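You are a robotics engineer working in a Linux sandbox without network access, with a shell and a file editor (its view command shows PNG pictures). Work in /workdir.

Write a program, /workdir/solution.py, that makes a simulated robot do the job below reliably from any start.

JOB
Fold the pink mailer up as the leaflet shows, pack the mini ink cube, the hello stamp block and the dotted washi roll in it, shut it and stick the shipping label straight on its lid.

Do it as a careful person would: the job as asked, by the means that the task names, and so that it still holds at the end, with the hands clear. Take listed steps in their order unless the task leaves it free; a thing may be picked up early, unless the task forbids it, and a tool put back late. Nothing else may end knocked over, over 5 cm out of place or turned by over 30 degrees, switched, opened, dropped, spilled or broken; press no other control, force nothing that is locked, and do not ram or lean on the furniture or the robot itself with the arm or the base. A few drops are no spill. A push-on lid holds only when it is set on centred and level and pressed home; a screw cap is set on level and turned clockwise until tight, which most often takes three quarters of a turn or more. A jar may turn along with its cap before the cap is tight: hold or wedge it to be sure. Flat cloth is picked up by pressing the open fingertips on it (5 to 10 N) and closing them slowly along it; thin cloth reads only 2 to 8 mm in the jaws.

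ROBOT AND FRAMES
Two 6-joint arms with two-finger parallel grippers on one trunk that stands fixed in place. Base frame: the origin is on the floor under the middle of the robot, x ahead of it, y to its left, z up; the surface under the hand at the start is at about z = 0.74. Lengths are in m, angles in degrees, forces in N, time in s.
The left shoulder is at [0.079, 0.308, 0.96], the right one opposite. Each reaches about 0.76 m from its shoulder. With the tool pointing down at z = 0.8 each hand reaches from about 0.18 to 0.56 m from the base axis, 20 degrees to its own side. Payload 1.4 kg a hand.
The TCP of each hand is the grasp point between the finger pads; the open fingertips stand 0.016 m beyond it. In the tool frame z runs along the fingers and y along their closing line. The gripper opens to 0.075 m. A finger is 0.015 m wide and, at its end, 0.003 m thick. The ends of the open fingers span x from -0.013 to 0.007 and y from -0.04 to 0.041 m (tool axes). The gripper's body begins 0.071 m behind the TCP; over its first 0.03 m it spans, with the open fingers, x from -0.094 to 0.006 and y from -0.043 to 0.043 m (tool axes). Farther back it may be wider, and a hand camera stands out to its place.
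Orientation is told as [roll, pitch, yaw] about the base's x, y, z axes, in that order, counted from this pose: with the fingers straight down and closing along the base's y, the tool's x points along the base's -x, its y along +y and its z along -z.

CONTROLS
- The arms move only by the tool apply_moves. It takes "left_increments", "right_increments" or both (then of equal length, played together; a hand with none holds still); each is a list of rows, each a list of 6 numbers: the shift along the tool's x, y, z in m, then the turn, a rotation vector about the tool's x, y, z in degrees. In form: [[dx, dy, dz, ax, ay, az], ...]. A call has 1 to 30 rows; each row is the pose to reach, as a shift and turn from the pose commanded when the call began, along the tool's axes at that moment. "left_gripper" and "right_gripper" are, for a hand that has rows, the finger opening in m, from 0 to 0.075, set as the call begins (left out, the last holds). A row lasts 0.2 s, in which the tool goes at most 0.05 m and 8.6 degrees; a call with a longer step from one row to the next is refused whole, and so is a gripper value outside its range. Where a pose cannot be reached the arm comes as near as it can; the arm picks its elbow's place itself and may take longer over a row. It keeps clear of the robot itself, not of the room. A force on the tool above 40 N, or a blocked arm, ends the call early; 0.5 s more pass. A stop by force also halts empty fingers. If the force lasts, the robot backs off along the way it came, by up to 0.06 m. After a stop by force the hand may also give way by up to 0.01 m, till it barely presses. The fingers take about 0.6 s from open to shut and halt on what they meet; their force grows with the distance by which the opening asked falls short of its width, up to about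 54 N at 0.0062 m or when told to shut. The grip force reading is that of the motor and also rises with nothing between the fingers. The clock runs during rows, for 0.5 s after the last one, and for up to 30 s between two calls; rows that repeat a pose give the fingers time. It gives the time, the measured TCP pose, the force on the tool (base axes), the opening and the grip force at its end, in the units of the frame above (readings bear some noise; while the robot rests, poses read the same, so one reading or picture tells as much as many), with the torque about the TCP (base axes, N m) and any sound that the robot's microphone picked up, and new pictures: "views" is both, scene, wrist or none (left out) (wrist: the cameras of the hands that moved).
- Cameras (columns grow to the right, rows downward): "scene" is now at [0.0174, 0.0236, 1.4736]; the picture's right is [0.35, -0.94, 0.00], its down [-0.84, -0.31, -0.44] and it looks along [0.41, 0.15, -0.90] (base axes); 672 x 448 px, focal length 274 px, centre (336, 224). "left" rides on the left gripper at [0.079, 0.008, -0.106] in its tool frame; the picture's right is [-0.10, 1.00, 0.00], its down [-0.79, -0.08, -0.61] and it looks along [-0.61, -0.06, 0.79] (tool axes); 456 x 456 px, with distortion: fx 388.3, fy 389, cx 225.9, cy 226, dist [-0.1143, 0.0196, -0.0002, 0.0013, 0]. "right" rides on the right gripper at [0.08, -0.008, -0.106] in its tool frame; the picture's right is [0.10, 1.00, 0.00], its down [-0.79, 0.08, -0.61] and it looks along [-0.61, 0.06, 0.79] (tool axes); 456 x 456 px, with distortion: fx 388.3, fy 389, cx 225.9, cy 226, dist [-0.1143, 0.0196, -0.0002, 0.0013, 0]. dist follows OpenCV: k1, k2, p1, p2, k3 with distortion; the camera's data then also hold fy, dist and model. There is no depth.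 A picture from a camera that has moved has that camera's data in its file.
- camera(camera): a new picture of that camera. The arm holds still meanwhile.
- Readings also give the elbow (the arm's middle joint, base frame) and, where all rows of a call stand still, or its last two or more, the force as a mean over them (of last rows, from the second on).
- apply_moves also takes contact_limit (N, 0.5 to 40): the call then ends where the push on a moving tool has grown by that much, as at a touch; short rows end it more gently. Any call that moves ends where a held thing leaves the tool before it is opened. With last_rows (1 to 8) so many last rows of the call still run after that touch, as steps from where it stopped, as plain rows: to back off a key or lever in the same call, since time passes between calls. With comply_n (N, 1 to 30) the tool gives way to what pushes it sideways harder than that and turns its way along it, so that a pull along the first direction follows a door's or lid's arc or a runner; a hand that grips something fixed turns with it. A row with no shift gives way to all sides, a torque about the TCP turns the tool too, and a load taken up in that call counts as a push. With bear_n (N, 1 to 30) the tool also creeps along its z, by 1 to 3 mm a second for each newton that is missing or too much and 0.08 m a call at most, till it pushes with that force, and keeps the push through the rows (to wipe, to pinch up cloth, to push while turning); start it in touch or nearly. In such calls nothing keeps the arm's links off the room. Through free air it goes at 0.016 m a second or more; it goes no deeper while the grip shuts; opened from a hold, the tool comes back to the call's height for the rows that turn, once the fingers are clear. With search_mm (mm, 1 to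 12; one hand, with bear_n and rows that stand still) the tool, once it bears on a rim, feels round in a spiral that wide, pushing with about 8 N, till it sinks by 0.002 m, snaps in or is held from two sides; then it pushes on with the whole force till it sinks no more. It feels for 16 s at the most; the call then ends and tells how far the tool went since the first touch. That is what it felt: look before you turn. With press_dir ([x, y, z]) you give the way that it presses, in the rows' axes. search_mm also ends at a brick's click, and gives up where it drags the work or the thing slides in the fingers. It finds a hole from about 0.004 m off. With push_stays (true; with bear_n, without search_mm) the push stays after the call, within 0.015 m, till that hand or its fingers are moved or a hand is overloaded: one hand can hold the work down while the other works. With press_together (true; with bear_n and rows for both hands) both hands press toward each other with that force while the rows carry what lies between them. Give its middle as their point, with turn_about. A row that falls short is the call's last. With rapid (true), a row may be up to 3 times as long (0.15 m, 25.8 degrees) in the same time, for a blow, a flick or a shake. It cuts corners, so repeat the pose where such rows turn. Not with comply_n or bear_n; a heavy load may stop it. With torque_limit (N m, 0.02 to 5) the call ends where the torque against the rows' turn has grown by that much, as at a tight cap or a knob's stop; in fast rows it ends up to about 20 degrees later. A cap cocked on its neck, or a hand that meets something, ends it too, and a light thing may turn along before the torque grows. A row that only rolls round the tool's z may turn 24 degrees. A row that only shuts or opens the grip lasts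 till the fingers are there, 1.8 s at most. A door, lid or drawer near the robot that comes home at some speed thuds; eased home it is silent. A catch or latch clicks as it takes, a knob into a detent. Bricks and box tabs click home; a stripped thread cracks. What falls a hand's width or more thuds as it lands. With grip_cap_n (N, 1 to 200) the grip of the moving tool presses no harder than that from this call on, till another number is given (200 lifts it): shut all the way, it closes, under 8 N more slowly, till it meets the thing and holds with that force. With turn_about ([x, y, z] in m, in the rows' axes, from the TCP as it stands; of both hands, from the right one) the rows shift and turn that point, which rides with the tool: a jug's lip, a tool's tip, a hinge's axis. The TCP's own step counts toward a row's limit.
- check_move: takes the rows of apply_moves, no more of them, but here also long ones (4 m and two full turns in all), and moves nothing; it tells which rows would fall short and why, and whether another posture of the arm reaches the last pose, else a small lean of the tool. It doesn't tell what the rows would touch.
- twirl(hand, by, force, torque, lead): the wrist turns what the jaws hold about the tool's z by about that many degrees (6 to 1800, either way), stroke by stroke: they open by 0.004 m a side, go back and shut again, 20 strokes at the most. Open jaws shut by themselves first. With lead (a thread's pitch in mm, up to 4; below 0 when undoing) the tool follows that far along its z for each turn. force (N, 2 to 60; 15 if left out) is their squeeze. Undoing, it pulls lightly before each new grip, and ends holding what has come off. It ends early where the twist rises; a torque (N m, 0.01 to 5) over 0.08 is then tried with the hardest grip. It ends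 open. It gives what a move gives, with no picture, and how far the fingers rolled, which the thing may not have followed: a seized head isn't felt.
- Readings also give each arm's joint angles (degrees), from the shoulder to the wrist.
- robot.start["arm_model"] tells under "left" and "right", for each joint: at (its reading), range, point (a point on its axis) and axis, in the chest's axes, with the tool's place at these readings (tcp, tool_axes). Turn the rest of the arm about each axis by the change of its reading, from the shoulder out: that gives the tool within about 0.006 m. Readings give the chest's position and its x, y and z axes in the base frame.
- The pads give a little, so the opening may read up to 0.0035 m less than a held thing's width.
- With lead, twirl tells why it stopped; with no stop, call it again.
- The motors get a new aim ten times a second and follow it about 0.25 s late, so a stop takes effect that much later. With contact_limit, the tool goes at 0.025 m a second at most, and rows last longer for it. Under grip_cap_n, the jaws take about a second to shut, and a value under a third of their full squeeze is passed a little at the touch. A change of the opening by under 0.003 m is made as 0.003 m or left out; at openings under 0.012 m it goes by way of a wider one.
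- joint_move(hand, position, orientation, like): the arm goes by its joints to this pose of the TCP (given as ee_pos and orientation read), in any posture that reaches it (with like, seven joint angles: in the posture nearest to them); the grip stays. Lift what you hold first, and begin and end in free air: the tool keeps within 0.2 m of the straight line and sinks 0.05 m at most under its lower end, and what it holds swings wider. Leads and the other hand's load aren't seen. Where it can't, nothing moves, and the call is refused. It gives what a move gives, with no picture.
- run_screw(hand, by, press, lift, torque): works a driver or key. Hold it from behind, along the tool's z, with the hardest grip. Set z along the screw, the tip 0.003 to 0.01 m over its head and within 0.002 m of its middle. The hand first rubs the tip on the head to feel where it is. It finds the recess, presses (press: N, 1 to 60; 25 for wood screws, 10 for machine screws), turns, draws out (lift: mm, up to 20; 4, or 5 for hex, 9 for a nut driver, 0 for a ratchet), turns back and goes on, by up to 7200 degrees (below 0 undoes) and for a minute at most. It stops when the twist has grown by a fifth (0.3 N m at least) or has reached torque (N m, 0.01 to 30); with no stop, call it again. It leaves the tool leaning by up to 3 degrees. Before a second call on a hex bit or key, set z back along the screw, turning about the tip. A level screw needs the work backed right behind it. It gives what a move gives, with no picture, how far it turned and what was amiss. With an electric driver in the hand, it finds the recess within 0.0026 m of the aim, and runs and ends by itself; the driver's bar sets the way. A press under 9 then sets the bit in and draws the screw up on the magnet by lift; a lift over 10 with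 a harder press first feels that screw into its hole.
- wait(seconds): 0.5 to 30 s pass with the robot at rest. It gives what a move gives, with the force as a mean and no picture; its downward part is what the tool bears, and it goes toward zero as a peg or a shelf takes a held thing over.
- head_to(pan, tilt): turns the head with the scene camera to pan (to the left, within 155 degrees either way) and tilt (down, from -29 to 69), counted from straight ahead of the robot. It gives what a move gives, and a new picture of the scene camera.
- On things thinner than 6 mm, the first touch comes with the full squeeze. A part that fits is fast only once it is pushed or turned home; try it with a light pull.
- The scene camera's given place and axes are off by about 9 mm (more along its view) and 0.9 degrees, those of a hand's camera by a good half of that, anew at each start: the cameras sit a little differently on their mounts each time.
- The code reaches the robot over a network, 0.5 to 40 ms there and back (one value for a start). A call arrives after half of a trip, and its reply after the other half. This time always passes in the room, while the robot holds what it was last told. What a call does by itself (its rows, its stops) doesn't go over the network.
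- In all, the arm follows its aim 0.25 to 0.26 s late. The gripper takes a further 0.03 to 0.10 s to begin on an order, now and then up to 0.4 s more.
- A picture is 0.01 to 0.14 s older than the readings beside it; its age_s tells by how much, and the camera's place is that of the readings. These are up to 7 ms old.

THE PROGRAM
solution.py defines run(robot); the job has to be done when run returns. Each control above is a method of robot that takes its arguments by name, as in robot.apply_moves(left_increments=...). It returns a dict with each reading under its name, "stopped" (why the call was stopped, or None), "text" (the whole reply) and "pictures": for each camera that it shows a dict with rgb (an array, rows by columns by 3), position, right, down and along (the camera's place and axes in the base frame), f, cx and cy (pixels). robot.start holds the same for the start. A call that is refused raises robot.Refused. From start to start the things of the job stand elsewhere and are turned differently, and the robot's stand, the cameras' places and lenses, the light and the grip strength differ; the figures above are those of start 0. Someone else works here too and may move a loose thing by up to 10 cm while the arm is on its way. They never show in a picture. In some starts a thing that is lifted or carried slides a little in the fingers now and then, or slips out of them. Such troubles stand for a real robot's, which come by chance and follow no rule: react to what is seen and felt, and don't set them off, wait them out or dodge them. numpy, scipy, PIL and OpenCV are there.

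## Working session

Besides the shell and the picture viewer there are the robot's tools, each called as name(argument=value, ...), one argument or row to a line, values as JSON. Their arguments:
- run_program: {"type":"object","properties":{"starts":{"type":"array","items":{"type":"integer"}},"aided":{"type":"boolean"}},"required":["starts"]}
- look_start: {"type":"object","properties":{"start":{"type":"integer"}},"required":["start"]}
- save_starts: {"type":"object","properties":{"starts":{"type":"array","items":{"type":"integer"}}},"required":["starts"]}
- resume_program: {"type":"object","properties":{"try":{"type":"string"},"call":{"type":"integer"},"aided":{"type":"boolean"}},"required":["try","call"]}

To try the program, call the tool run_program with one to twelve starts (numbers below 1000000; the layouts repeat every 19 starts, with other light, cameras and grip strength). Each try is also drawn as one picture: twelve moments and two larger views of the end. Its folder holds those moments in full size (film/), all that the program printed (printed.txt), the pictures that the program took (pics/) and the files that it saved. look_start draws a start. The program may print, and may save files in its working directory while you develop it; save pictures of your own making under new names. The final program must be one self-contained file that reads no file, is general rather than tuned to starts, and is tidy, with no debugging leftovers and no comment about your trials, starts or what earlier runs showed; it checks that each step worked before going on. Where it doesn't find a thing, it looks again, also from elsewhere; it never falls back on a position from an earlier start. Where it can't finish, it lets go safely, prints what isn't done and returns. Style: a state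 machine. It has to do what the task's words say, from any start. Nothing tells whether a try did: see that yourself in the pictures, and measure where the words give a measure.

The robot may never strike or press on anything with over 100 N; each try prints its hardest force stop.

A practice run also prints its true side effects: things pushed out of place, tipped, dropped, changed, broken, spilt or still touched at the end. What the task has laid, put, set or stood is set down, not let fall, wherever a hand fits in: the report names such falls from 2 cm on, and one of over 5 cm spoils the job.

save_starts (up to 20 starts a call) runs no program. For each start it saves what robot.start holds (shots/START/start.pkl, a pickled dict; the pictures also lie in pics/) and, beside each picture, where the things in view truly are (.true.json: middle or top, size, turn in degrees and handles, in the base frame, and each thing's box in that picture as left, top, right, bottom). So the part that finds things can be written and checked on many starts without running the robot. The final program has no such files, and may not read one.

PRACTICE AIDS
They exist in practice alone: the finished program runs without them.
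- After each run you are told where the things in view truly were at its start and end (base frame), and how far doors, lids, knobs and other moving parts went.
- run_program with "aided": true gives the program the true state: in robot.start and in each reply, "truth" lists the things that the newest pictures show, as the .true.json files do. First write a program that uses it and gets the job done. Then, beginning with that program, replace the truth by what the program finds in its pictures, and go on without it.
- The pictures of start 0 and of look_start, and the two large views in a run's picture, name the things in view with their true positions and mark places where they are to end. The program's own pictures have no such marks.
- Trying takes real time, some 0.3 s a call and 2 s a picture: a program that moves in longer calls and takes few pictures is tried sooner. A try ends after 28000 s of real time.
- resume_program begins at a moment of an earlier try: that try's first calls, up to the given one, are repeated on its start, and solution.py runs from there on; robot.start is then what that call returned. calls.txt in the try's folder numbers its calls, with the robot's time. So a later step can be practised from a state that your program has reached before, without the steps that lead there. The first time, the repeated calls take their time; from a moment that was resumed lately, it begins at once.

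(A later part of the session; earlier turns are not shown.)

```bash
cd /workdir && cat src/60_job.py
```

```text
# ---------------------------------------------------------------------------------------------
# Sliding the blank to where both hands can work on it

BLANK_MIDDLE = frame((38, 0, 0))
FINGER_SPOTS = np.array([(-28, 204, 0), (-28, -204, 0), (-76, 135, 0), (214, 76, 0)])  # where fingers touch the mat
WRIST_SPOTS = np.array([(250, 225, 130), (250, -225, 130), (285, 225, 130)])  # how far out the wrists swing
CAMERA_SPOTS = lattice([-170], (-140, 140), [0])  # how near the robot the hands' cameras come


def work_place(room, angles, slack=18):
    """Where the mailer should lie with such folds. That is where it lies now, unless it does worse there by slack.
    The last of the fingers' and of the wrists' spots belong to raising the lid."""
    hand, raised = leading_hand(room), angles.get("back", 0) > 10
    fingers, wrists = (spots[:-1 if raised else None] * (1, SIDE[hand], 1) for spots in (FINGER_SPOTS, WRIST_SPOTS))
    bulk = np.vstack([card_points(folded(np.eye(4), angles), ["flap"])[::3], wrists])
    to_mat, (_, mat_y, mat_yaw) = inverse(room.mat), plan_of(room.mat)

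    def worth(plans):
        x, y, yaw = plans.T
        ahead, aside, up = place(to_mat, spread_out(bulk, plans)).T
        middle = place(inverse(room.label.pose), spread_out(BLANK_MIDDLE[None, :3, 3], plans))[:, 0]
        nearest = spread_out(CAMERA_SPOTS, plans)[..., 0].min(axis=1)
        lacks = {"leaflet": np.minimum(ahead - LEAFLET_SLOPE * up - LEAFLET_FOOT, 250 - np.abs(aside)).max(axis=0) + 14,
                 "mat": (np.abs(place(to_mat, spread_out(fingers, plans))[..., :2]) - MAT).max(axis=(1, 2)) + 10,
                 "feeder": 250 - norm(middle - np.clip(middle, *np.transpose(FEEDER))),
                 "base": np.maximum((178 - nearest) / 2, 2 * raised * (174 - nearest)),
                 "reach": norm(spread_out(fingers, plans)[:, -1] - SHOULDER[hand]) - 595,
                 "walls": np.abs(place(to_mat, plans * (1, 1, 0))[:, 1]) + 390 - BOOTH_WALLS}
        return -(4 * np.maximum(list(lacks.values()), 0).sum(axis=0) + 2 * np.abs(wrap(yaw - mat_yaw / 5))
                 + 0.6 * np.abs(x - 355) + 0.2 * np.abs(y - mat_y - 10) + 0.5 * np.maximum(np.abs(y) - 70, 0))

    now = plan_of(room.tracker.box)
    best = best_plan(worth, vec(350, 0, mat_yaw / 5), 160, 4, 0, 1)
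    return lying(*(now if np.diff(worth(np.array([now, best])))[0] < slack else best))


def leading_hand(room):
    """The hand that begins the folding: the left one, unless the mat lies far to the right."""
    return "left" if room.mat[1, 3] > -110 else "right"


def in_slot(slot, camera_side, tilt, y=76.7, z=0.8, cant=6):
    """One tip of the open fingers in a slot of the floor, the other a little above the card."""
    finger = 30 * slot * (1 if camera_side else -1)
    return stance((0, slot * y, z + 6 * sin(tilt)), camera_side, (tilt, camera_side + 180), (cant, 90 * slot),
                  at=(0, finger, 0))


def feel_into_slot(room, hand, hook):
    """Slides a fingertip over the slot until it drops in, and returns the push that keeps it there.
    It goes towards the shoulder: the other way, friction wedges the soft arm into the card."""
    body, tracker = room.body, room.tracker
    outward = unit((tracker.box @ (hook(80) - hook(70)))[:3, 3])
    way = np.sign(outward @ (SHOULDER[hand] - (tracker.box @ hook())[:3, 3]))
    first, last, middle = 76 + way * vec(-5, 12, 3)
    for _ in range(2):
        room.travel(hand, tracker.box @ hook(first, 25), 60)
        room.look([hand])
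        if apart(body.goal(hand), tracker.box @ hook(first, 25))[0] < 8:
            break
    body.move(hand, tracker.box @ hook(first, 6), speed=40)
    body.settle(hand)
    body.move(hand, tracker.box @ hook(first, 2), push=-1.5 * EZ)
    down = (np.clip(0.7 * (body.pose(hand)[2, 3] - body.goal(hand)[2, 3]), -1, 3) - 2.2) * EZ
    body.move(hand, tracker.box @ hook(last, 1), speed=10, push=0.7 * way * outward + down + 0.7 * EZ)
    body.move(hand, *(tracker.box @ shifted(hook(middle), x * EX) for x in (6, -6, 0)), speed=20, push=down)
    return down


def drag(room, goal):
    """Takes the blank along by a slot, as far towards the goal as one hand can."""
    body, tracker = room.body, room.tracker
    stops = [tracker.box @ BLANK_MIDDLE, goal @ BLANK_MIDDLE]
    if apart(*stops)[1] > 25:
        stops[1:1] = [frame(stops[1][:3, 3] + (-12, 8, 0), stop[:3, :3]) for stop in stops]
    path = [stop @ inverse(BLANK_MIDDLE) for stop in stops[:1] + in_steps({"blank": stops}, 25, 12)["blank"]]
    reached, hand, hook = 1, None, None
    for name in sorted(HANDS, key=lambda name: -SIDE[name] * goal[1, 3]):
        points = room.obstacles(name)
        points = points[points[:, 2] > 6]
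        for tilt, camera_side, slot in itertools.product((0, 9, 18), (180, 0), (SIDE[name], -SIDE[name])):
            pose = in_slot(slot, camera_side, tilt, z=8)
            count = len(list(itertools.takewhile(lambda stop: room.allows(name, [stop @ pose], 60, points, 8), path)))
            if count > reached:
                reached, hand, hook = count, name, functools.partial(in_slot, slot, camera_side, tilt)
    require(hand, "no hand can take the mailer along")
    down = feel_into_slot(room, hand, hook)
    aim = end = path[reached - 1]
    body.move(hand, *(stop @ hook() for stop in path[:reached]), speed=45, push=down)
    for _ in range(4):
        tracker.put_box(*plan_of(end), 20, 15)
        room.look([hand])
        lost = apart(body.pose(hand), tracker.box @ hook())[0] > 18
        if lost or norm(vec(*apart(end, tracker.box)) / (4, 1.5)) < 1:
            break
        aim = blend(tracker.box, end, 0.9) @ inverse(tracker.box) @ aim
        body.move(hand, aim @ hook(), speed=25, push=down)
    eased = lying(*plan_of(body.pose(hand) @ inverse(hook())))
    body.move(hand, *(eased @ hook(77.5, z, cant) for z, cant in ((1, 6), (3, 0), (14, -10), (36, -10))), speed=40)


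# ---------------------------------------------------------------------------------------------
# Carrying the things to pack

GRIP_ON_ITEMS = 14.0
LEANS = (10, -12, 35, -28)


def gap_for(item):
    return 2 * item.half[1] + 18


def is_packed(item, box):
    return (np.abs(place(inverse(box), item.pose[:3, 3])[:2]) < (42, 66)).all()


def in_the_way(item, spot, box):
    """Whether an item at a spot lies where the card or the hands pass low during the folding."""
    local = np.abs(place(inverse(box), spot)[:2] - [(-20, 0), (100, 0)])
    return norm(np.maximum(local - [(70, 240), (215, 212)], 0)).min() < item.radius


def grasps(room, hand, item, pose, leans, points):
    """The grasps, as (side, lean), with which a hand can take or leave an item that has a pose."""
    sides = sorted(range(0, 360, item.symmetry), key=lambda side: abs(wrap(plan_of(pose)[2] + side)))
    for lean, side in itertools.product(leans, sides):
        grasp = pose @ item.grasp(side, lean)
        if all(room.allows(hand, [shifted(grasp, up * EZ)], gap, points, 8) for up, gap in ((4, gap_for(item)), (36, OPEN))):
            yield side, lean


def can_carry(room, hand, item, stops, points):
    return room.allows(hand, in_steps({hand: stops}, 40, 20)[hand], 2 * item.half[1], points, 5)


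def hand_beside(box, spot):
    return "left" if place(inverse(box), spot)[1] > 0 else "right"


def way_into_box(box, hand, item):
    """The hand's poses that bring a held item from beside the mailer, past its lid, to just above its place in it."""
    x, y, _ = item.berth[:3, 3]
    high = min(x - 3, 17)
    stops = [(max(high, -8), 175 * SIDE[hand], 28), (high, 125 * SIDE[hand], 70), (high, y, 70), (x - 4, y, 26), (x - 3, y, 14),
             (x, y, CARD + 4)]
    return [box @ frame(stop) @ item.grasp(0, item.lean) for stop in stops]


def packing_grasp(room, hand, item, pose, box, points):
    """A grasp with which an item that has this pose can go straight into the mailer, or None."""
    for grasp in grasps(room, hand, item, pose, [item.lean], points):
        if can_carry(room, hand, item, [shifted(pose @ item.grasp(*grasp), 28 * EZ), way_into_box(box, hand, item)[0]], points):
            return grasp
    return None


def free_spots(room, item, box, for_folding):
    """Where on the mat an item could be left; the places that are near it and away from the robot come first."""
    others = [thing for thing in room.items if thing is not item]
    card = card_points(room.tracker.panels())
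    spots = [spot for spot in place(room.mat, lattice(range(-170, 171, 20), range(-372, 373, 12), [0]))
             if not (for_folding and in_the_way(item, spot + 8 * unit(box[:3, 3] - spot), box))
             and norm(card - spot).min() > item.radius + 15
             and all(norm(spot - thing.pose[:3, 3]) > item.radius + thing.radius + 22 for thing in others)]
    return sorted(spots, key=lambda spot: norm(spot - item.pose[:3, 3]) + 2 * max(0, 400 - spot[0]))[:120:3]


def parking(room, item, box, spots):
    """A hand, a grasp and a free pose to which they can bring an item, best one fit to pack it from; or None."""
    points = {hand: room.obstacles(hand, item) for hand in HANDS}
    picks = {hand: list(grasps(room, hand, item, item.pose, LEANS, points[hand])) for hand in HANDS}
    yaws = (0, -45, 45, 90)[:1 + item.symmetry // 60]
    for (packable, twist), spot, yaw in itertools.product(((True, 120), (False, 175)), spots, yaws):
        pose, hand = lying(*spot[:2], yaw), hand_beside(box, spot)
        if not picks[hand] or packable and not packing_grasp(room, hand, item, pose, box, points[hand]):
            continue
        for (side, lean), pick in itertools.product(grasps(room, hand, item, pose, LEANS, points[hand]), picks[hand]):
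            stops = [shifted(stop, 25 * EZ) for stop in (item.pose @ item.grasp(*pick), pose @ item.grasp(side, lean))]
            if pick[1] == lean and apart(*stops)[1] < twist and can_carry(room, hand, item, stops, points[hand]):
                return hand, pick, pose @ lying(0, 0, side - pick[0])
    return None


def tugging(room, item, spots):
    """A hand, its pose round an item that allows no proper grasp, and a free way along the mat."""
    here = item.pose[:3, 3]
    for hand in sorted(HANDS, key=lambda hand: -SIDE[hand] * here[1]):
        points = room.obstacles(hand, item)
        low = points[points[:, 2] < item.height + 5, None, :2]
        ways = [way for way in (unit(spot - here) * np.clip(norm(spot - here), 50, 110) for spot in spots)
                if norm(low - (here + np.outer((0.5, 0.75, 1), way))[:, :2]).min() > item.radius]
        headings = sorted(range(-180, 180, 15), key=abs)
        for way, short, lean, heading in itertools.product(ways[::15], (0, 6, 12), (10, -12, -32), headings):
            pose = lying(*here[:2], heading) @ frame(short * EX) @ item.grasp(0, lean)
            if room.allows(hand, [shifted(pose, 4 * EZ), shifted(pose, way + 4 * EZ), pose @ frame(-45 * EZ)], OPEN, points, 7):
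                return hand, pose, way
    raise Trouble(f"there is no way to put the {item.name} aside")


def pick(room, hand, item, grasp):
    """Takes hold of an item, after looking once more where it is. Returns by how much the hand is off the grasp."""
    body = room.body
    planned = item.pose @ item.grasp(*grasp)
    room.travel(hand, shifted(planned, 36 * EZ), OPEN)
    require(room.sees(item, body.view(hand)), f"the {item.name} is not where it was")
    pose = min((item.pose @ item.grasp(side, grasp[1]) for side in range(0, 360, item.symmetry)),
               key=lambda pose: apart(pose, planned)[1])
    if item.symmetry < 90:
        pose[:3, :3] = planned[:3, :3]
    require((np.array(apart(pose, planned)) < (14, 12)).all(), f"the {item.name} has been moved")
    body.move(hand, shifted(pose, 22 * EZ), gap=gap_for(item))
    body.move(hand, pose, speed=40)
    body.settle(hand)
    body.grip(hand, 0, grip_cap_n=GRIP_ON_ITEMS)
    room.load, miss = (hand, item, pose), place(inverse(pose), body.pose(hand)[:3, 3])
    carry(room, shifted(pose, 8 * EZ))
    return frame(miss * (1, 0, 1))


def carry(room, *poses, speed=70.0):
    hand, item, _ = room.load
    for pose in poses:
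        room.body.move(hand, pose, speed=speed)
        require(is_held(room), f"the {item.name} is not in the fingers")


def is_held(room):
    hand, item, _ = room.load
    return abs(room.body.gap(hand) - 2 * item.half[1]) < 6


def put_down(room, rise):
    """Lowers the held item the last 4 mm, until it stands, and leaves it."""
    (hand, item, _), body = room.load, room.body
    body.settle(hand)
    pose = shifted(body.goal(hand), -4 * EZ)
    body.move(hand, pose, speed=20, push=-1.5 * EZ)
    body.move(hand, pose)
    body.grip(hand, 2 * item.half[1] + 7)
    room.load = None
    body.move(hand, shifted(pose, 22 * EZ), speed=40)
    body.move(hand, shifted(pose, rise))
    body.arms[hand].in_step = False


def open_and_rise(room):
    hand, room.load = room.load[0], None
    room.body.grip(hand, min(room.body.gap(hand) + 12, OPEN))
    room.body.move(hand, shifted(room.body.goal(hand), 40 * EZ))
    room.body.arms[hand].in_step = False


def put_back(room):
    """Returns the item to where it was taken, if it is still in the fingers."""
    hand, _, home = room.load
    if is_held(room):
        here = room.body.pose(hand)
        height = max(here[2, 3], 85 if apart(here, home)[0] > 60 else 0, home[2, 3] + 4)
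        carry(room, *(shifted(pose, (height - pose[2, 3]) * EZ) for pose in (here, home)), shifted(home, 4 * EZ))
        put_down(room, 40 * EZ)
    else:
        open_and_rise(room)


def tug(room, item, hand, pose, way):
    """Catches an item between the wide open fingers, however it is turned, and draws it along the mat."""
    body, was = room.body, item.pose[:3, 3]
    room.travel(hand, pose @ frame(-45 * EZ), OPEN)
    room.sees(item, body.view(hand))
    require(norm(item.pose[:3, 3] - was) < 14, f"the {item.name} has been moved")
    pose = shifted(pose, pose[:3, 1] * (pose[:3, 1] @ (item.pose[:3, 3] - was)))
    body.move(hand, pose, speed=40)
    body.grip(hand, 0, grip_cap_n=GRIP_ON_ITEMS)
    room.load = hand, item, pose
    body.move(hand, shifted(pose, way), speed=50)
    open_and_rise(room)
    return shifted(item.pose, way)


def transfer(room, item, hand, grasp, pose):
    pick(room, hand, item, grasp)
    start, end = room.body.goal(hand), pose @ item.grasp(*grasp)
    line = np.linspace(item.pose[:3, 3], pose[:3, 3], 20)
    crowded = any(norm(line - thing.pose[:3, 3]).min() < 85 for thing in room.items if thing is not item)
    rise = 25 if crowded else 9
    carry(room, shifted(start, (rise - 8) * EZ), shifted(end, rise * EZ), shifted(end, 4 * EZ))
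    put_down(room, 40 * EZ)
    return pose


def put_aside(room, item, box, for_folding):
    spots = free_spots(room, item, box, for_folding)
    plan = parking(room, item, box, spots)
    bring, (hand, *how) = (transfer, plan) if plan else (tug, tugging(room, item, spots))
    item.pose = bring(room, item, hand, *how)
    room.body.grip(hand, OPEN)
< truncated lines 297-383 >
...lf.crease(name): angle for name, angle in bent.items()})

    def confirm(self, least, **bent):
        """Makes sure that the last of these creases stays bent. If it seems not to, it is also looked at from afar."""
        *_, name = bent
        self.measure(**bent)
        if self.angle(name) < least:
            self.worker.stand_by()
            self.measure(**bent)
        require(self.angle(name) >= least, f"the {self.crease(name)} fold does not hold")

    def park(self):
        for hand in self.hands.values():
            hand.park()

    # -- getting ready

    def survey(self):
        room, tracker = self.room, self.tracker
        self.body.note(self.robot.head_to(pan=self.varied(0, -25, 25), tilt=64))
        room.find_mat()
        self.body.swing(room.parked)
        view = room.find_mat()
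        tracker.find_box(view, plan_of(room.mat), 240, 180)
        tracker.loosen(30, 3)
        tracker.update([view])
        require(tracker.agreement() > 0.6, "the mailer is not in sight")
        for thing in (room.label, *room.items):
            if not room.sees(thing, view):
                room.search(thing)
            room.furnish()
        return "calibrate"

    def calibrate(self):
        """Learns the arms' and the cameras' errors by looking at the blank's corners from many sides."""
        room, tracker = self.room, self.tracker
        corners = [(x, s * y, 0) for x, y in ((-100, 85), (-54, 120), (54, 120), (104, 90), (200, 72)) for s in (1, -1)]
        self.park()
        for hand in HANDS:
            handy = vec(330, tracker.box[1, 3] + 100 * SIDE[hand], 0)
            targets = sorted(place(tracker.box, corners), key=lambda corner: norm(corner - handy))
            sights = (room.vantage(hand, place(tracker.box, (x, 0, 0)), *bearing) for x in (20, 75) for bearing in BEARINGS[::-1])
            views = list(itertools.islice(filter(None, sights), 2))
            for count, (*bearing, distance) in enumerate(BEARINGS, self.failures):
                sights = (room.vantage(hand, target, *bearing, distance + farther)
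                          for farther in (0, 50) for target in [targets[count % 3]] + targets)
                views += itertools.islice(filter(None, sights), 1)
            require(len(views) >= 6, f"the {hand} camera cannot get near the mailer")
            tips = find_fingertips(views)
            require(tips is not None, f"the {hand} camera does not show its fingertips")
            tracker.fit_fingertips(views[0], tips)
            tracker.update(views, (60, 40, 25, 12, 7, 4, 3))
            require(tracker.agreement() > 0.63, f"the {hand} camera's pictures do not agree")
            room.park(hand)
        room.look([])
        view = room.find_mat()
        for thing in (room.label, *room.items):
            room.sees(thing, view)
        room.furnish()
        return "make_room"

    def make_room(self):
        room = self.room
        box = work_place(room, {})
        for item in sorted(room.items, key=lambda item: -norm(item.pose[:3, 3] - box[:3, 3])):
            if in_the_way(item, item.pose[:3, 3], box):
                room.search(item)
                put_aside(room, item, box, for_folding=True)
                return "make_room"
        if self.worker.name != leading_hand(room):
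            self.swap_roles()
        return "square_up"

    def square_up(self):
        for attempt in range(4):
            goal = work_place(self.room, self.tracker.angles, 18 + 6 * attempt + 24 * self.failures)
            if max(apart(goal, self.tracker.box)) < 1:
                return "stand_ear" if "raise_lid" in self.history else "raise_lid"
            self.park()
            drag(self.room, goal)
            self.park()
            self.room.look([])
        raise Trouble("the mailer does not come to lie square")

    # -- folding the tray

    def raise_lid(self):
        hold_floor_middle(self.helper)
        if self.angle("back") < 10:
            pry_lid(self.worker, self.varied(4.7, 4, 5.5, 3.5))
            self.measure(back=17)
        swing_lid(self.worker, 78)
        self.confirm(22, back=33)
        return "square_up"

    def stand_ear(self):
        hold_floor(self.helper)
        if self.angle("front ear") < 12:
            pry_front_ear(self.worker, self.varied(5, 6, 4.5, 7))
            self.confirm(12, front_ear=30)
        stand_front_ear(self.worker)
        self.confirm(68, front_ear=88)
        return "lift_front"

    def lift_front(self):
        hold_floor(self.helper)
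        lift_front_wall(self.worker)
        self.confirm(24, front=38)
        return "stand_back"

    def stand_back(self):
        self.worker.stand_by()
        hold_side_flap(self.helper)
        harder = min(self.failures, 3) if self.angle("back") > 60 else 0
        bend_back_wall_over(self.worker, 149 + harder, 9 + harder)
        self.confirm(80 - self.failures, back=88)
        return "first_back_ear"

    def first_back_ear(self):
        hold_side_flap(self.helper)
        tuck_back_ear(self.worker, 157)
        self.confirm(TUCKED, back=75, back_ear=92)
        if self.angle("back") < 85:
            swing_lid(self.worker, 97)
            self.measure(back=88)
        return "stand_front"

    def stand_front(self):
        hold_side_wall(self.worker)
        raise_front_wall(self.helper)
        self.tracker.expect("front", 89, 1.5)
        return "side_wall"

    def side_wall(self):
        hand = self.worker
        hold_front_wall(self.helper)
        if hand.angle("top") < 12:
            curl_side_flap(hand, self.varied(5, 6, 4.5, 7))
            self.confirm(12, top=28)
        raise_side_wall(hand)
        hand.expect(SPRUNG_SIDE)
        roll_side_wall(hand)
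        click_side_wall(hand)
        if self.body.clicked:
            hand.expect(LOCKED_SIDE)
        self.confirm(80, outer=hand.angle("outer"))
        self.tracker.lock({f"{hand.name} {crease}": angle for crease, angle in LOCKED_SIDE.items()})
        self.tracker.lock({"front": 89.5, "back": 89.5})
        if not self.body.clicked:
            press_side_wall(hand)
        return "pack" if self.helper.angle("outer") > 80 else "change_sides"

    def change_sides(self):
        self.helper.stand_by()
        self.swap_roles()
        return "other_ears"

    def other_ears(self):
        hold_front_wall(self.helper)
        if self.angle("back ear") < TUCKED:
            tuck_back_ear(self.worker, self.varied(147, 150, 153))
            self.confirm(TUCKED, back_ear=92)
        if self.angle("front ear") < TUCKED:
            tuck_front_ear(self.worker, self.varied(154, 157, 160))
            self.confirm(TUCKED, front_ear=92)
        return "side_wall"

    # -- packing

    def pack(self):
        room = self.room
        self.park()
        view = room.look([])[0]
        for item in room.items:
            if not room.sees(item, view) and not is_packed(item, self.tracker.box):
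                room.search(item)
        loose = [item for item in room.items if not is_packed(item, self.tracker.box)]
        if not loose:
            return "wing"
        item, box = loose[0], self.tracker.box
        hand = hand_beside(box, item.pose[:3, 3])
        grasp = packing_grasp(room, hand, item, item.pose, box, room.obstacles(hand, item))
        if not grasp:
            put_aside(room, item, box, for_folding=False)
            return "pack"
        off_grasp = pick(room, hand, item, grasp)
        carry(room, shifted(self.body.goal(hand), 20 * EZ), *way_into_box(box, hand, item)[:2])
        room.look([hand])
        carry(room, *(pose @ off_grasp for pose in way_into_box(self.tracker.box, hand, item)[2:]), speed=50)
        put_down(room, self.tracker.box[:3, :3] @ (-8, 0, 75))
        item.pose = self.tracker.box @ item.berth
        return "pack"

    # -- shutting

    def wing(self):
        self.worker.stand_by()
        hold_front_wall(self.helper)
        fold_wing(self.worker)
        self.confirm(78, wing=91)
        if self.helper.angle("wing") > 70:
            return "tuck_flap"
        self.swap_roles()
        return "wing"

    def tuck_flap(self):
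        hold_front_wall(self.helper)
        fold_tuck_flap(self.worker)
        self.confirm(30, flap=45)
        return "make_elbow_room"

    def make_elbow_room(self):
        """Slides the mailer, while its front wall can still be held, to where the label can be laid on it."""
        away = vec(8, *vec(-4, -3) * SIDE[labelling_hand(self.room)])
        places = [lying(*plan_of(self.tracker.box) + steps * away) for steps in range(-1, 10)]
        fit = list(itertools.islice((box for box in places if label_style(self.room, box)), 3))
        if fit and fit[0] is not places[0]:
            self.worker.park()
            hold_front_wall(self.helper)
            slide_tray(self.helper, fit[-1])
            require(apart(self.tracker.box, fit[-1])[0] < 15, "the mailer did not come along")
        return "shut"

    def look_at_lid(self):
        self.worker.stand_by()
        self.tracker.expect("flap", 89, 1)
        self.measure(lid=91)
        if self.angle("lid") < FLAP_INSIDE:
            self.tracker.expect("flap", 50, 3)

    def shut(self):
        hand = self.worker
        if self.failures:
            self.look_at_lid()
        hold_wall_top(self.helper)
        if self.angle("lid") > FLAP_INSIDE:
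            hand.approach(on_lid(55), 52)
        else:
            if self.angle("lid") > 33:
                open_lid(hand)
                self.measure(lid=20)
            steer_lid(hand, self.varied(1, 2, 2.6, 1.6, 2.2, 2.8))
        press_lid(hand)
        self.look_at_lid()
        require(self.angle("lid") > 86, "the lid does not stay shut")
        self.tracker.lock({"back": 91, "lid": 91, "flap": 89, "left wing": 90, "right wing": 90})
        return "take_label"

    # -- labelling

    def take_label(self):
        room, body, label, name = self.room, self.body, self.room.label, labelling_hand(self.room)
        self.worker, self.helper = self.hands[name], self.hands[OTHER[name]]
        self.worker.let_go()
        self.helper.stand_by()
        self.style = label_style(room, self.tracker.box)
        require(self.style, "the label is out of reach")
        pose = functools.partial(at_feeder, label, self.style)
        room.travel(name, pose(-37, 62), 30)
        require(room.sees(label, body.view(name)), "the label is not on its feeder")
        body.move(name, pose(-19, 20), pose(-11, 0))
        body.settle(name)
        body.move(name, pose(2, -1), pose(2, 6), speed=20)
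        body.move(name, pose(0, 3), gap=16)
        body.move(name, pose(-2, 2), gap=0, grip_cap_n=15)
        body.grip(name, 0)
        body.move(name, pose(1, 15), pose(11, 35), pose(16, 55), pose(11, 80), speed=30)
        body.swing({name: self.tracker.box @ laying(self.style, 53, 50)}, speed=80)
        require(not room.sees(label, body.view("scene")), "the label has stayed on its feeder")
        return "lay_label"

    def lay_label(self):
        body, name, style = self.body, self.worker.name, self.style
        for up in (16, 5):
            self.room.look()
            body.move(name, self.tracker.box @ laying(style, 53, up), speed=40)
            body.settle(name)
        body.move(name, *(self.tracker.box @ laying(style, slope) for slope in (48, 35, 20, 10)), speed=30)
        return "leave_label"

    def leave_label(self):
        """The label sticks to the lower finger, so it is held down while that is drawn away."""
        body, name, style, box = self.body, self.worker.name, self.style, self.tracker.box
        away = box @ laying(style, 10, 0, 52, 10)
        if apart(body.pose(name), away)[0] > 20:
            hold_label(self.helper)
            if body.gap(name) < 5:
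                body.move(name, box @ laying(style, 10, gap=10), gap=10)
            body.move(name, box @ laying(style, 10, -2, 22, 10), away, speed=20)
        require(apart(body.pose(name), away)[0] < 20, "the label does not come off the finger")
        body.arms[name].in_step = False
        return "press_label"

    def press_label(self):
        hand = self.worker

        def pose(x, y, up):
            return stance((LABEL_PLACE + (x, y, up)) * (1, SIDE[hand.name], 1), 180, (18, 90))

        self.helper.stand_by()
        hand.approach(pose(31, 0, 25))
        for x, y in itertools.product(np.linspace(32, -32, 6), (0, 17, -17)):
            hand.stroke([pose(x, y, up) for up in (8, 0, 0, 0, 0, 11)], np.outer((0, -1, -7, -7, 0, 0), EZ))
        hand.by(0, 0, 40)
        return "finish"

    def finish(self):
        self.park()
        view, wanted = self.room.look([])[0], self.tracker.box @ frame(LABEL_PLACE)
        pink = redness(view.colours(0.8))

        def contrast(plans):
            inner, outer = (place(wanted, spread_out(self.room.label.outline(grow, -2), plans)) for grow in (-2.5, 2.5))
            return np.tanh(20 * (view.read(pink, outer) - view.read(pink, inner))).mean(axis=1)

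        plan = best_plan(contrast, np.zeros(3), 24, 1.5, 15, 1)
        require(contrast(plan[None])[0] > 0.4, "the label is not on the lid")
        require(norm(plan[:2]) < 14 and abs(plan[2]) < 7, "the label is not straight in its place")
        return "done"

    def done(self):
        print("The mailer is folded, packed, shut and labelled.")

    # -- when a step fails

    def recover(self):
        """Frees the hands. A front wall that nothing else holds up yet is kept for the next try."""
        if self.room.load:
            put_back(self.room)
        if self.state not in ("lay_label", "leave_label"):
            self.worker.back_off()
        if self.state in ("raise_lid", "stand_back"):
            self.worker.stand_by()
            self.measure(back=self.angle("back"))
        if self.state == "side_wall" and self.helper.holds == "pinch":
            pinch_wall(self.helper)
        else:
            self.helper.back_off()

    def give_up(self):
        for action in (self.recover, self.worker.back_off, self.helper.back_off, self.park):
            with contextlib.suppress(*self.mishaps):
                action()
        print("Not done:", ", ".join(part for state, part in self.PARTS.items() if state not in self.history))

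    def step(self):
        self.history.append(self.state)
        try:
            require(self.history.count(self.state) <= self.VISITS, "this is getting nowhere")
            if self.failures:
                self.recover()
            self.state, self.failures = getattr(self, self.state)(), 0
            self.room.keep_from_base(0)
        except self.mishaps as trouble:
            print(f"{self.state}: {trouble}")
            self.room.keep_from_base(self.room.shyness + 7 * ("robot's body" in str(trouble)))
            self.failures += 1
            if self.failures == self.TRIES:
                self.state, self.failures = "give_up", 0


def run(robot):
    job = Job(robot)
    while job.state:
        job.step()
```

```bash
cd /workdir && cat dev/berth.py; sed -n 295,385p src/60_job.py; cat src/35_things.py
```

```text
import sys,glob,re; sys.path.insert(0,'dev')
from lib import *
for d in sorted(sum((glob.glob(f'runs/{a}_*') for a in sys.argv[1:]),[])):
    T=None; last={}; S={}; W={}
    for l in open(d+'/log.txt'):
        if re.match(r'== \d+ wing',l): break
        m=re.search(r'\] T([-\d]+),([-\d]+),([-\d]+)',l)
        if m: T=lying(*map(float,m.groups()))
        m=re.match(r'\[\d+\] find (\w+) (\w) (?:\[(.*?)\]|NOT FOUND) \(array\(\[(.*?)\]\), ([-\d.]+), (\d+)',l)
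        if m and m[1]!='white':
            p=np.array(m[4].split(','),float); last[m[1]]=place(inverse(T),p),m[6]
            if m[3] and norm(last[m[1]][0])>90: (S if m[2]=='s' else W)[m[1]]=np.array(m[3].split()[:2],float)-p[:2]
    else: continue
    print(d[5:8],d[-3:],*[f"{k[:3]}{(last[k][0][:2]-b).round().astype(int)}"+('' if last[k][1]=='0' else 't'+last[k][1])+f"w-s{(W[k]-S[k])[0]:3.0f}" for k,b in(('purple',(23,6)),('teal',(-20,28)),('tan',(-15,-33)))])
    item.pose = bring(room, item, hand, *how)
    room.body.grip(hand, OPEN)
    require(room.sees(item, room.body.view(hand)), f"the {item.name} is not where it was put")


# ---------------------------------------------------------------------------------------------
# The label. It is pinched by the end that overhangs its feeder and then stands out flat from the fingers.

LABEL_FREE = 58.0
LABEL_PLACE = vec(0, -20, 56)  # its middle on the shut lid


def label_grip(point, camera_side, heading, pitch=50, gap=0):
    """Fingers pointing ahead and down, one above the other, the camera to the left (1) or right (-1)."""
    z, x = vec(*polar(heading), 0), camera_side * vec(*polar(heading + 90), 0)
    return frame(point, turn(pitch * EY) @ np.array([x, cross(z, x), z]).T) @ frame((0, -camera_side * gap / 2, 0))


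def laying(style, slope, up=0, back=0, gap=0):
    """The hand's pose when the label's far end is on the lid and the rest slopes up to the fingers."""
    way = vec(*(LABEL_FREE * (1 - cos(slope)) - back) * polar(style[1]), LABEL_FREE * sin(slope) + up)
    return label_grip(LABEL_PLACE - 20 * EX + way, *style, gap=gap)


def at_feeder(label, style, ahead, up):
    return label.pose @ label_grip(vec(*ahead * polar(style[1]), label.height + up) - 21 * EX, *style)


def labelling_hand(room):
    return "left" if room.label.pose[1, 3] > room.tracker.box[1, 3] else "right"


def label_style(room, box):
    """A camera side and a heading with which the label can be both taken and laid, or None."""
    hand = labelling_hand(room)
    far_across = SIDE[hand] * box[1, 3] < -60  # the wrist then has to keep away from the other shoulder
    for heading, side in itertools.product((0, -10, 10, -20) if far_across else (10, 0, 20, 30, -10, -20), (1, -1)):
        style = side * SIDE[hand], heading * side * SIDE[hand]
        poses = [at_feeder(room.label, style, -19, 20), at_feeder(room.label, style, -11, 4),
                 box @ laying(style, 53, 25), box @ laying(style, 10, 4, 20)]
        if room.allows(hand, poses, 10, room.fixed, 6):
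            return style
    return None


# ---------------------------------------------------------------------------------------------
# The state machine. Each state does one step, checks it and names the next state.

BEARINGS = (  # of a hand's camera: its side of the hand, the hand's lean, which way it leans, the camera's distance
    (180, -15, 180, 260), (100, 0, 0, 225), (60, 25, 130, 215), (150, 25, 110, 225),
    (200, 30, 90, 215), (235, 5, 90, 205), (170, -5, 180, 195), (90, 22, 90, 235))


class Job:
    TRIES, VISITS = 6, 24  # how often a state may fail in a row, and how often it may be entered
    PARTS = {"pack": "folding the mailer up", "wing": "packing it", "take_label": "shutting it",
             "done": "sticking the label on"}  # each is complete once that state is reached

    def __init__(self, robot):
        self.robot, self.tracker = robot, Tracker()
        self.body = Body(robot, self.tracker)
        self.room = Room(self.body)
        self.hands = {name: Hand(name, self.room) for name in HANDS}
        self.worker, self.helper = self.hands.values()
        self.state, self.failures, self.history = "survey", 0, []
        self.style = None

    @property
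    def mishaps(self):
        return Trouble, ValueError, self.robot.Refused

    def swap_roles(self):
        self.worker, self.helper = self.helper, self.worker

    def varied(self, *choices):
        """The choice for this try."""
        return choices[self.failures % len(choices)]

    def crease(self, name):
        """Creases that exist twice are meant on the worker's side."""
        name = name.replace("_", " ")
        return name if name in CREASES else f"{self.worker.name} {name}"

    def angle(self, name):
        return self.tracker.angles[self.crease(name)]

    def measure(self, **bent):
        """Looks at the creases just worked, given with their likely angles."""
        self.room.look(bent={self.crease(name): angle for name, angle in bent.items()})

    def confirm(self, least, **bent):
# ---------------------------------------------------------------------------------------------
# The other things, and finding them

MAT = vec(210, 400)  # half its depth and width


def spread_out(points, plans):
    """The points of a thing for each (x, y, yaw) of it."""
    flat = np.outer(np.exp(1j * np.radians(plans[:, 2])), points[:, 0] + 1j * points[:, 1])
    heights = np.broadcast_to(points[:, 2], flat.shape)
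    return np.stack([flat.real + plans[:, :1], flat.imag + plans[:, 1:2], heights], axis=-1)


def best_plan(score, guess, reach, shift, twist, angle):
    """The best (x, y, yaw) within reach and twist of a guess, in steps of shift and angle."""
    shifts = np.arange(-np.ceil(reach / shift), np.ceil(reach / shift) + 1) * shift
    plans = guess + lattice(shifts, shifts, np.arange(-np.ceil(twist / angle), np.ceil(twist / angle) + 1) * angle)
    return plans[np.concatenate([score(part) for part in np.array_split(plans, len(plans) // 1000 + 1)]).argmax()]


def border(half, grow, height, count=12):
    """Points round a rectangle, each moved outward by grow."""
    run = np.linspace(-0.85, 0.85, count)
    return np.vstack([lattice(run * half[0], vec(1, -1) * (half[1] + grow), [height]),
                      lattice(vec(1, -1) * (half[0] + grow), run * half[1], [height])])


def find_mat(view, image):
    """The mat's pose, x away from the robot, from the evidence of green in a picture."""
    ground = lattice(range(0, 800, 10), range(-700, 700, 10), [0])
    green = ground[view.read(image, ground) > 0.5]
    require(len(green) > 400, "the mat is not in sight")
    guess, reach, twist = vec(*np.median(green, axis=0)), 200, 80
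    for shift, angle in ((25, 5), (6, 1), (1.5, 0.3)):
        inner, outer = (np.vstack([border(MAT, sign * k * shift, 0, 20) for k in (1, 2)]) for sign in (-1, 1))
        guess = best_plan(lambda plans: np.minimum(view.read(image, spread_out(inner, plans)),
                                                   -view.read(image, spread_out(outer, plans))).sum(axis=1),
                          guess, reach, shift, twist, angle)
        reach, twist = shift, angle
    return lying(*guess)


class Thing:
    """A thing with a flat top of one colour. Its pose lies under its middle, x along its length."""

    def __init__(self, name, tint, size, symmetry, ground=("green", "pink")):
        self.name, self.tint, self.symmetry, self.ground = name, tint, symmetry, ground
        self.half, self.height = vec(*size[:2]) / 2, size[2]
        self.radius = self.half[0] if symmetry < 90 else norm(self.half)
        self.pose = None

    def outline(self, grow, height):
        if self.symmetry >= 90:
            return border(self.half, grow, height)
        angles = np.arange(0, 360, 7.5)
        return np.c_[(self.radius + grow) * cos(angles), (self.radius + grow) * sin(angles), np.full(48, height)]

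    def points(self):
        return place(self.pose, np.vstack([self.outline(grow, self.height - drop)[::2]
                                           for grow, drop in ((1, 0), (1, 10), (-10, 0))]))

    def spots(self, view, hidden, mat, level):
        """Roughly where on the mat the picture shows a patch of the thing's colour and size, if anywhere."""
        xs, ys = (np.arange(-half - 10, half + 10, 2.0) for half in MAT)
        points = place(mat, lattice(xs, ys, [level + self.height])).reshape(len(xs), len(ys), 3)
        tinted = view.read(view.tinted(self.tint) * (1 - hidden), points)
        near, wide = (cv2.GaussianBlur(tinted, (0, 0), self.half[1] / k, borderType=cv2.BORDER_CONSTANT) for k in (3, 1))
        ground, shown = (cv2.blur(view.read(image * (1.0 - hidden), points), (60, 60))
                         for image in (sum(map(view.tinted, self.ground)), 1.0))
        share = (near - wide) * np.clip(ground / (0.3 * shown + 0.01), 0, 1) ** 2
        moved = 0 if self.pose is None else norm(points[..., :2] - self.pose[:2, 3])
        best = (share / (1 + moved / 200)).argmax()
        return [points.reshape(-1, 3)[best]] if share.flat[best] > (0.25 if self.tint == "white" else 0.1) else []

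    def find(self, view, hidden, mat, level=0.0):
        """Fits the outline of the thing's top to a picture. Tells whether it is there."""
        fits = [self.fit(view, hidden, vec(*spot[:2], level + self.height), plan_of(mat)[2])
                for spot in self.spots(view, hidden, mat, level)]
        score, plan = max(fits, key=lambda fit: fit[0], default=(0, None))
        if score:
            self.pose = lying(*plan, level)
        return score > 0

    def fit(self, view, hidden, spot, yaw):
        """The best (x, y, yaw) for the outline near a spot, after its score. That is 0 if too little of it shows."""
        red, green, _ = cv2.split(np.sqrt(view.colours(0.8)))
        eye, tinted, shown = view.pose[:3, 3], view.tinted(self.tint), 1.0 - hidden
        pixel = norm(spot - eye) / view.focal[0]

        def contrast(plans, width):
            """The step in light across the outline, and where it faces away from the camera, that in tint."""
            inner, outer = (spread_out(self.outline(sign * width, spot[2]), plans) for sign in (-1, 1))
            *light, tint = (view.read(image, inner) - view.read(image, outer) for image in (red, green, tinted))
            far = ((outer - inner) * (inner - eye)).sum(axis=-1) > 0
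            return np.array([np.tanh(np.hypot(*light) / 5), 0.5 * far * tint]) * view.read(shown, inner) * view.read(shown, outer)

        plan, reach, twist = vec(*spot[:2], yaw), self.radius * 0.6, self.symmetry / 2
        for shift, angle in ((2.0, 5.0), (0.6, 1.5), (0.2, 0.4)):
            plan = best_plan(lambda plans: contrast(plans, max(shift, pixel)).sum(axis=(0, 2)), plan, reach, shift, twist, angle)
            reach, twist = shift, angle
        edges = contrast(plan[None], 1.5 * max(1.0, pixel))
        return edges.mean() * ((edges[0] > 0.2).mean() > 0.6), plan


class Item(Thing):
    """A thing to pack, with its place in the mailer and the hand's lean that gets it there past the lid."""

    def __init__(self, name, tint, size, symmetry, berth, lean):
        super().__init__(name, tint, size, symmetry)
        self.berth, self.lean = frame((*berth, CARD)), lean

    def spots(self, view, hidden, mat, level):
        """Its sides have its colour too. Glare may wash that out, so it is also looked for where it was last."""
        return super().spots(view, hidden, mat, level - self.height / 3) + ([] if self.pose is None else [self.pose[:3, 3]])

    def grasp(self, side, lean):
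        """The hand's pose in the item's frame, across its width."""
        return lying(0, 0, side) @ stance((3, 0, 3 + 6 * abs(sin(lean))), 180, (lean, 180))
```

```bash
cd /workdir && grep -h "find tan" runs/117_start211/log.txt | cut -c1-170; cat dev/fev.py | head -60; ps aux | grep fev | head -3
```

```text
[6] find tan s [534.9 184.2  53.2] (array([541., 198.,   9.]), -128.0, 0)
[54] find tan s [539.4 194.8  52.9] (array([541., 198.,   9.]), -128.0, 0)
[78] find tan s [539.3 194.9  52.9] (array([541., 198.,   9.]), -128.0, 0)
[81] find tan l [539.1 196.9  51.7] (array([541., 198.,   9.]), -128.0, 0)
[101] find tan l [534.5 455.8  -0.1] (array([536., 456.,   9.]), -180.0, 0)
[465] find tan s [535.1 448.4  -0.1] (array([536., 456.,   9.]), -180.0, 0)
[495] find tan s [535.1 448.6  -0.1] (array([536., 456.,   9.]), -180.0, 0)
[526] find tan s [535.2 448.6  -0.1] (array([536., 456.,   9.]), -180.0, 0)
[528] find tan l [522.4 452.8   0.3] (array([536., 456.,   9.]), -180.0, 0)
[555] find tan s [353.3  55.5   6. ] (array([353.,  59.,  12.]), 179.0, 0)
[555] find tan s [352.1  55.4   6. ] (array([353.,  59.,  12.]), 179.0, 0)
"""fev.py [tints] : finder over all saved cases, new against dev/lib_old"""
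from cases import *
import builtins,functools; P=builtins.print
import lib_old as O
class Fk: tracker=None
@functools.cache
def offs(d):
    out=[]
    for l in open(rundir(d)+'/log.txt'):
        m=re.match(r'\[(\d+)\] look \w+ box \[(.*?)\] T([-\d]+),([-\d]+)',l)
        if m: out.append((int(m[1]),np.array(m[2].split()[:2],float)-vec(float(m[3]),float(m[4]))))
    return out
for tint in sys.argv[1:] or ('teal','tan','purple','white'):
    n=0; miss=[]; bad=[]; seen=set(); E=[]
    for tag,v,a,pre,t,yaw,ok in cases(tint):
        key=(tag.split('.')[1].split(':')[0],v.name,tuple(t//8),tuple(v.pose[:3,3]//20),a[2:])
        if int(tag[:3])<85 or len(a)<2 or key in seen or t[2]>(20 if tint!='white' else 90) or tint=='white' and t[2]<70: continue
        seen.add(key); d,c=tag.split(':'); of=offs(d)
        if not of or int(c)<45: continue
        off=min(of,key=lambda o:abs(o[0]-int(c)))[1]; vo=O.unplain(plain(v)); v.balance(MAT_COLOUR); res=[]
        for M,w in((O,vo),(sys.modules['lib'],v)):
            R=M.Room(Fk); th=[x for x in (R.label,*R.items) if x.tint==tint][0]; th.pose=pre.get('pose')
            res.append((norm(th.pose[:2,3]-t[:2]-off),0 if th.symmetry<60 or tint=='white' else abs(wrap((plan_of(th.pose)[2]-yaw)*360/th.symmetry))*th.symmetry/360) if th.find(w,*a) else (np.nan,np.nan))
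        vis=v.read(1.0-a[0],place(lying(*t[:2],yaw),th.outline(0,th.height))).mean()>.9; n+=vis; res=np.array(res); E.append(res.ravel())
        if res[1,0]>7 or res[1,1]>6: bad.append(tag+v.name[0]+'(%.0f>%.0f)'%tuple(res[:,0]))
        if vis and np.isnan(res[1,0]): miss.append(tag+v.name[0]+('*' if res[0,0]>0 else ''))
    E=np.array(E); P(tint,n,'miss',len(miss),*miss[:8],'\n BAD old',(E[:,0]>7).sum(),'new',len(bad),*bad[:9],np.nanmean(E,0).round(2).tolist(),flush=True)
agent    10211  0.0  0.0   4320  2680 ?        S    03:46   0:00 grep fev
```

```bash
cd /workdir && (setsid nohup dev/py dev/fev.py tan > tmp/a.txt 2>&1 &) ; dev/py dev/ft.py tan 117.211:528 && echo ok
```

```text
117.211:528 True [522.4 452.8   0.3]
ok
```

View /workdir/tmp/m.png

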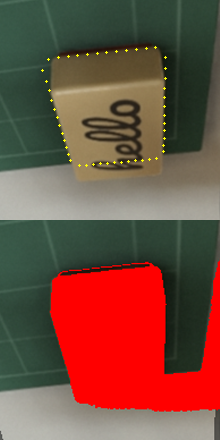

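```bash
cd /workdir && pkill -f fev.py; cp dev/lib.py dev/lib_old.py; cat dev/cases.py; grep -n "def tinted" -A22 src/30_vision.py; grep -n "TINTS" -A8 src/30_vision.py | head -30
```

```text
"""all saved find cases with truth: cases(tint) -> (tag, view, args, prior state, truth xyz, yaw, was found)"""
from mv import *
import glob,re,os
def cases(tint):
    for f in sorted(glob.glob(f'/workdir/runs/*/f[0-9]*{tint}.pkl')):
        d=os.path.dirname(f); n=int(os.path.basename(f)[1:5])
        L=[l for l in open(d+'/log.txt') if l.startswith(f'[{n}] find {tint}')]
        if not L: continue
        m=re.search(r'\(array\(\[(.*?)\]\), ([-\d.]+)',L[-1])
        if not m: continue
        D=pickle.load(open(f,'rb'))
        yield f"{d[-12:].split('/')[-1].replace('_start','.')}:{n}",unplain(D['view']),D['a'],D.get('self',{}),np.array([float(x) for x in m.group(1).split(',')]),float(m.group(2)),'NOT' not in L[-1]
142:    def tinted(self, name):
143-        """1 where the picture shows the named colour, else 0."""
144-        colours = self.colours(0.7)
145-        if name in TINTS:
146-            return np.float32(has_tint(colours, name))
147-        mat, value = has_tint(colours, "green"), colours.max(axis=2)
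148-        value /= np.median(value[mat]) if mat.sum() > 1000 else 112
149-        richness = np.minimum(*(cv2.cvtColor(image, cv2.COLOR_RGB2HSV)[..., 1] for image in (colours, colours * self.cast)))
150-        return np.float32((richness < 0.12) & (value > 1.3) if name == "white" else (value < 1) & ~mat)
151-
152-    def read(self, image, points):
153-        """An image's values at world points; 0 outside the picture."""
154-        pixels = self.project(points)
155-        return sample(image, pixels) * self.inside(pixels)
156-
157-    def mask_of(self, lumps, grow):
158-        mask = np.zeros(self.rgb.shape[:2], np.uint8)
159-        for lump in lumps:
160-            ahead = (lump - self.pose[:3, 3]) @ self.pose[:3, 2] > 15
161-            if ahead.sum() >= 3:
162-                cv2.fillConvexPoly(mask, cv2.convexHull(self.project(lump[ahead]).round().astype(np.int32)), 1)
163-        return cv2.dilate(mask, np.ones((2 * grow + 1, 2 * grow + 1), np.uint8))
164-
86:TINTS = {  # hue, how far it may be off, least saturation
87-    "green": (141, 31, 0.18), "pink": (352, 20, 0.12), "teal": (177, 13, 0.38), "tan": (42, 17, 0.16),
88-    "purple": (274, 26, 0.18),
89-}
90-MAT_COLOUR = vec(0.67, 1, 0.825)
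91-
92-
93-def has_tint(colours, name):
94-    hue, richness, value = cv2.split(cv2.cvtColor(colours, cv2.COLOR_RGB2HSV))
95:    middle, spread, least = TINTS[name]
96-    return (np.abs(wrap(hue - middle)) < spread) & (richness > least) & (value > 35)
97-
98-
99-class View:
100-    """One picture, its lens, and the robot's state when it was taken."""
101-    cast = np.float32([1, 1, 1])
102-
103-    def __init__(self, name, picture, joints, swings, gaps):
--
145:        if name in TINTS:
146-            return np.float32(has_tint(colours, name))
147-        mat, value = has_tint(colours, "green"), colours.max(axis=2)
148-        value /= np.median(value[mat]) if mat.sum() > 1000 else 112
149-        richness = np.minimum(*(cv2.cvtColor(image, cv2.COLOR_RGB2HSV)[..., 1] for image in (colours, colours * self.cast)))
150-        return np.float32((richness < 0.12) & (value > 1.3) if name == "white" else (value < 1) & ~mat)
151-
152-    def read(self, image, points):
153-        """An image's values at world points; 0 outside the picture."""
```

```bash
cd /workdir && grep -h "find \(teal\|purple\) l" runs/117_start21[13]/log.txt | cut -c1-120; grep -n "Item(\|Thing(" src/*.py; cat dev/ft.py
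```

```text
[57] find purple l [280.9 329.  -10.1] (array([280., 331.,   8.]), 128.0, 0)
[77] find purple l [394.  357.6 -12.3] (array([393., 359.,   8.]), 123.0, 0)
[467] find purple l [389.  356.4 -14.3] (array([393., 359.,   8.]), 123.0, 0)
[497] find teal l [495.4 380.6 -15.9] (array([498., 384.,   9.]), -16.0, 0)
[438] find purple l [512.7 376.7  -6.1] (array([526., 377.,   8.]), -125.0, 0)
[469] find teal l [400.8 476.6  31.4] (array([412., 479.,   9.]), 32.0, 0)
src/35_things.py:105:class Item(Thing):
src/55_hand.py:16:        self.label = Thing("shipping label", "white", (75, 50, 75), 180, ground=["black"])
src/55_hand.py:17:        self.items = [Item("washi roll", "purple", (41, 41, 17), 15, (26, 3), 45),
src/55_hand.py:18:                      Item("ink cube", "teal", (42, 42, 18), 90, (-20, 28), 26),
src/55_hand.py:19:                      Item("stamp block", "tan", (52, 34, 19), 180, (-16, -33), 28)]
# ft.py tint RUN:CALL ... : how a thing is fitted
from mv import *
t=sys.argv[1]; out=[]
class Fk: tracker=None
for a in sys.argv[2:]:
    r,c=a.split(':'); d=rundir(r); D=pickle.load(open(f'{d}/f{int(c):04d}{t}.pkl','rb')); v=unplain(D['view']); hid,mat=D['a'][:2]
    if 'cast' not in v.__dict__: v.balance(MAT_COLOUR)
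    R=Room(Fk); th=[x for x in (R.label,*R.items) if x.tint==t][0]; th.pose=D['self']['pose']; print(a,th.find(v,*D['a']),th.pose is not None and plan_of(th.pose))
    im=v.rgb[...,::-1].copy(); a=im.copy(); a[hid>0]//=2; a[v.tinted(t)>0]=(0,0,255)
    px=v.project(place(th.pose,th.outline(0,th.height))); s=int(np.ptp(px,axis=0).max()*1.8); o=(px.mean(0)-s/2).astype(int); k=220/s
    M=np.float32([[k,0,-k*o[0]],[0,k,-k*o[1]]]); im,a=(cv2.warpAffine(x,M,(220,220),flags=cv2.INTER_CUBIC) for x in (im,a))
    for p in (px-o)*k: cv2.circle(im,tuple(p.round().astype(int).tolist()),1,(0,255,255),-1)
    out.append(np.vstack([im,a]))
cv2.imwrite('/workdir/tmp/m.png',np.hstack(out))
```

```bash
cd /workdir && dev/py dev/ft.py teal 117.211:497 117.213:469 && cp tmp/m.png tmp/m1.png && dev/py dev/ft.py purple 117.211:467 117.213:438 117.211:57 && cp tmp/m.png tmp/m2.png && dev/py -c "
import cv2,numpy as np
cv2.imwrite('tmp/m.png',np.hstack([cv2.imread('tmp/m1.png'),cv2.imread('tmp/m2.png')]))"
```

```text
117.211:497 True [495.4 380.6 -15.9]
117.213:469 True [400.8 476.6  31.4]
117.211:467 True [389.  356.4 -14.3]
117.213:438 True [512.7 376.7  -6.1]
117.211:57 True [280.9 329.  -10.1]
```

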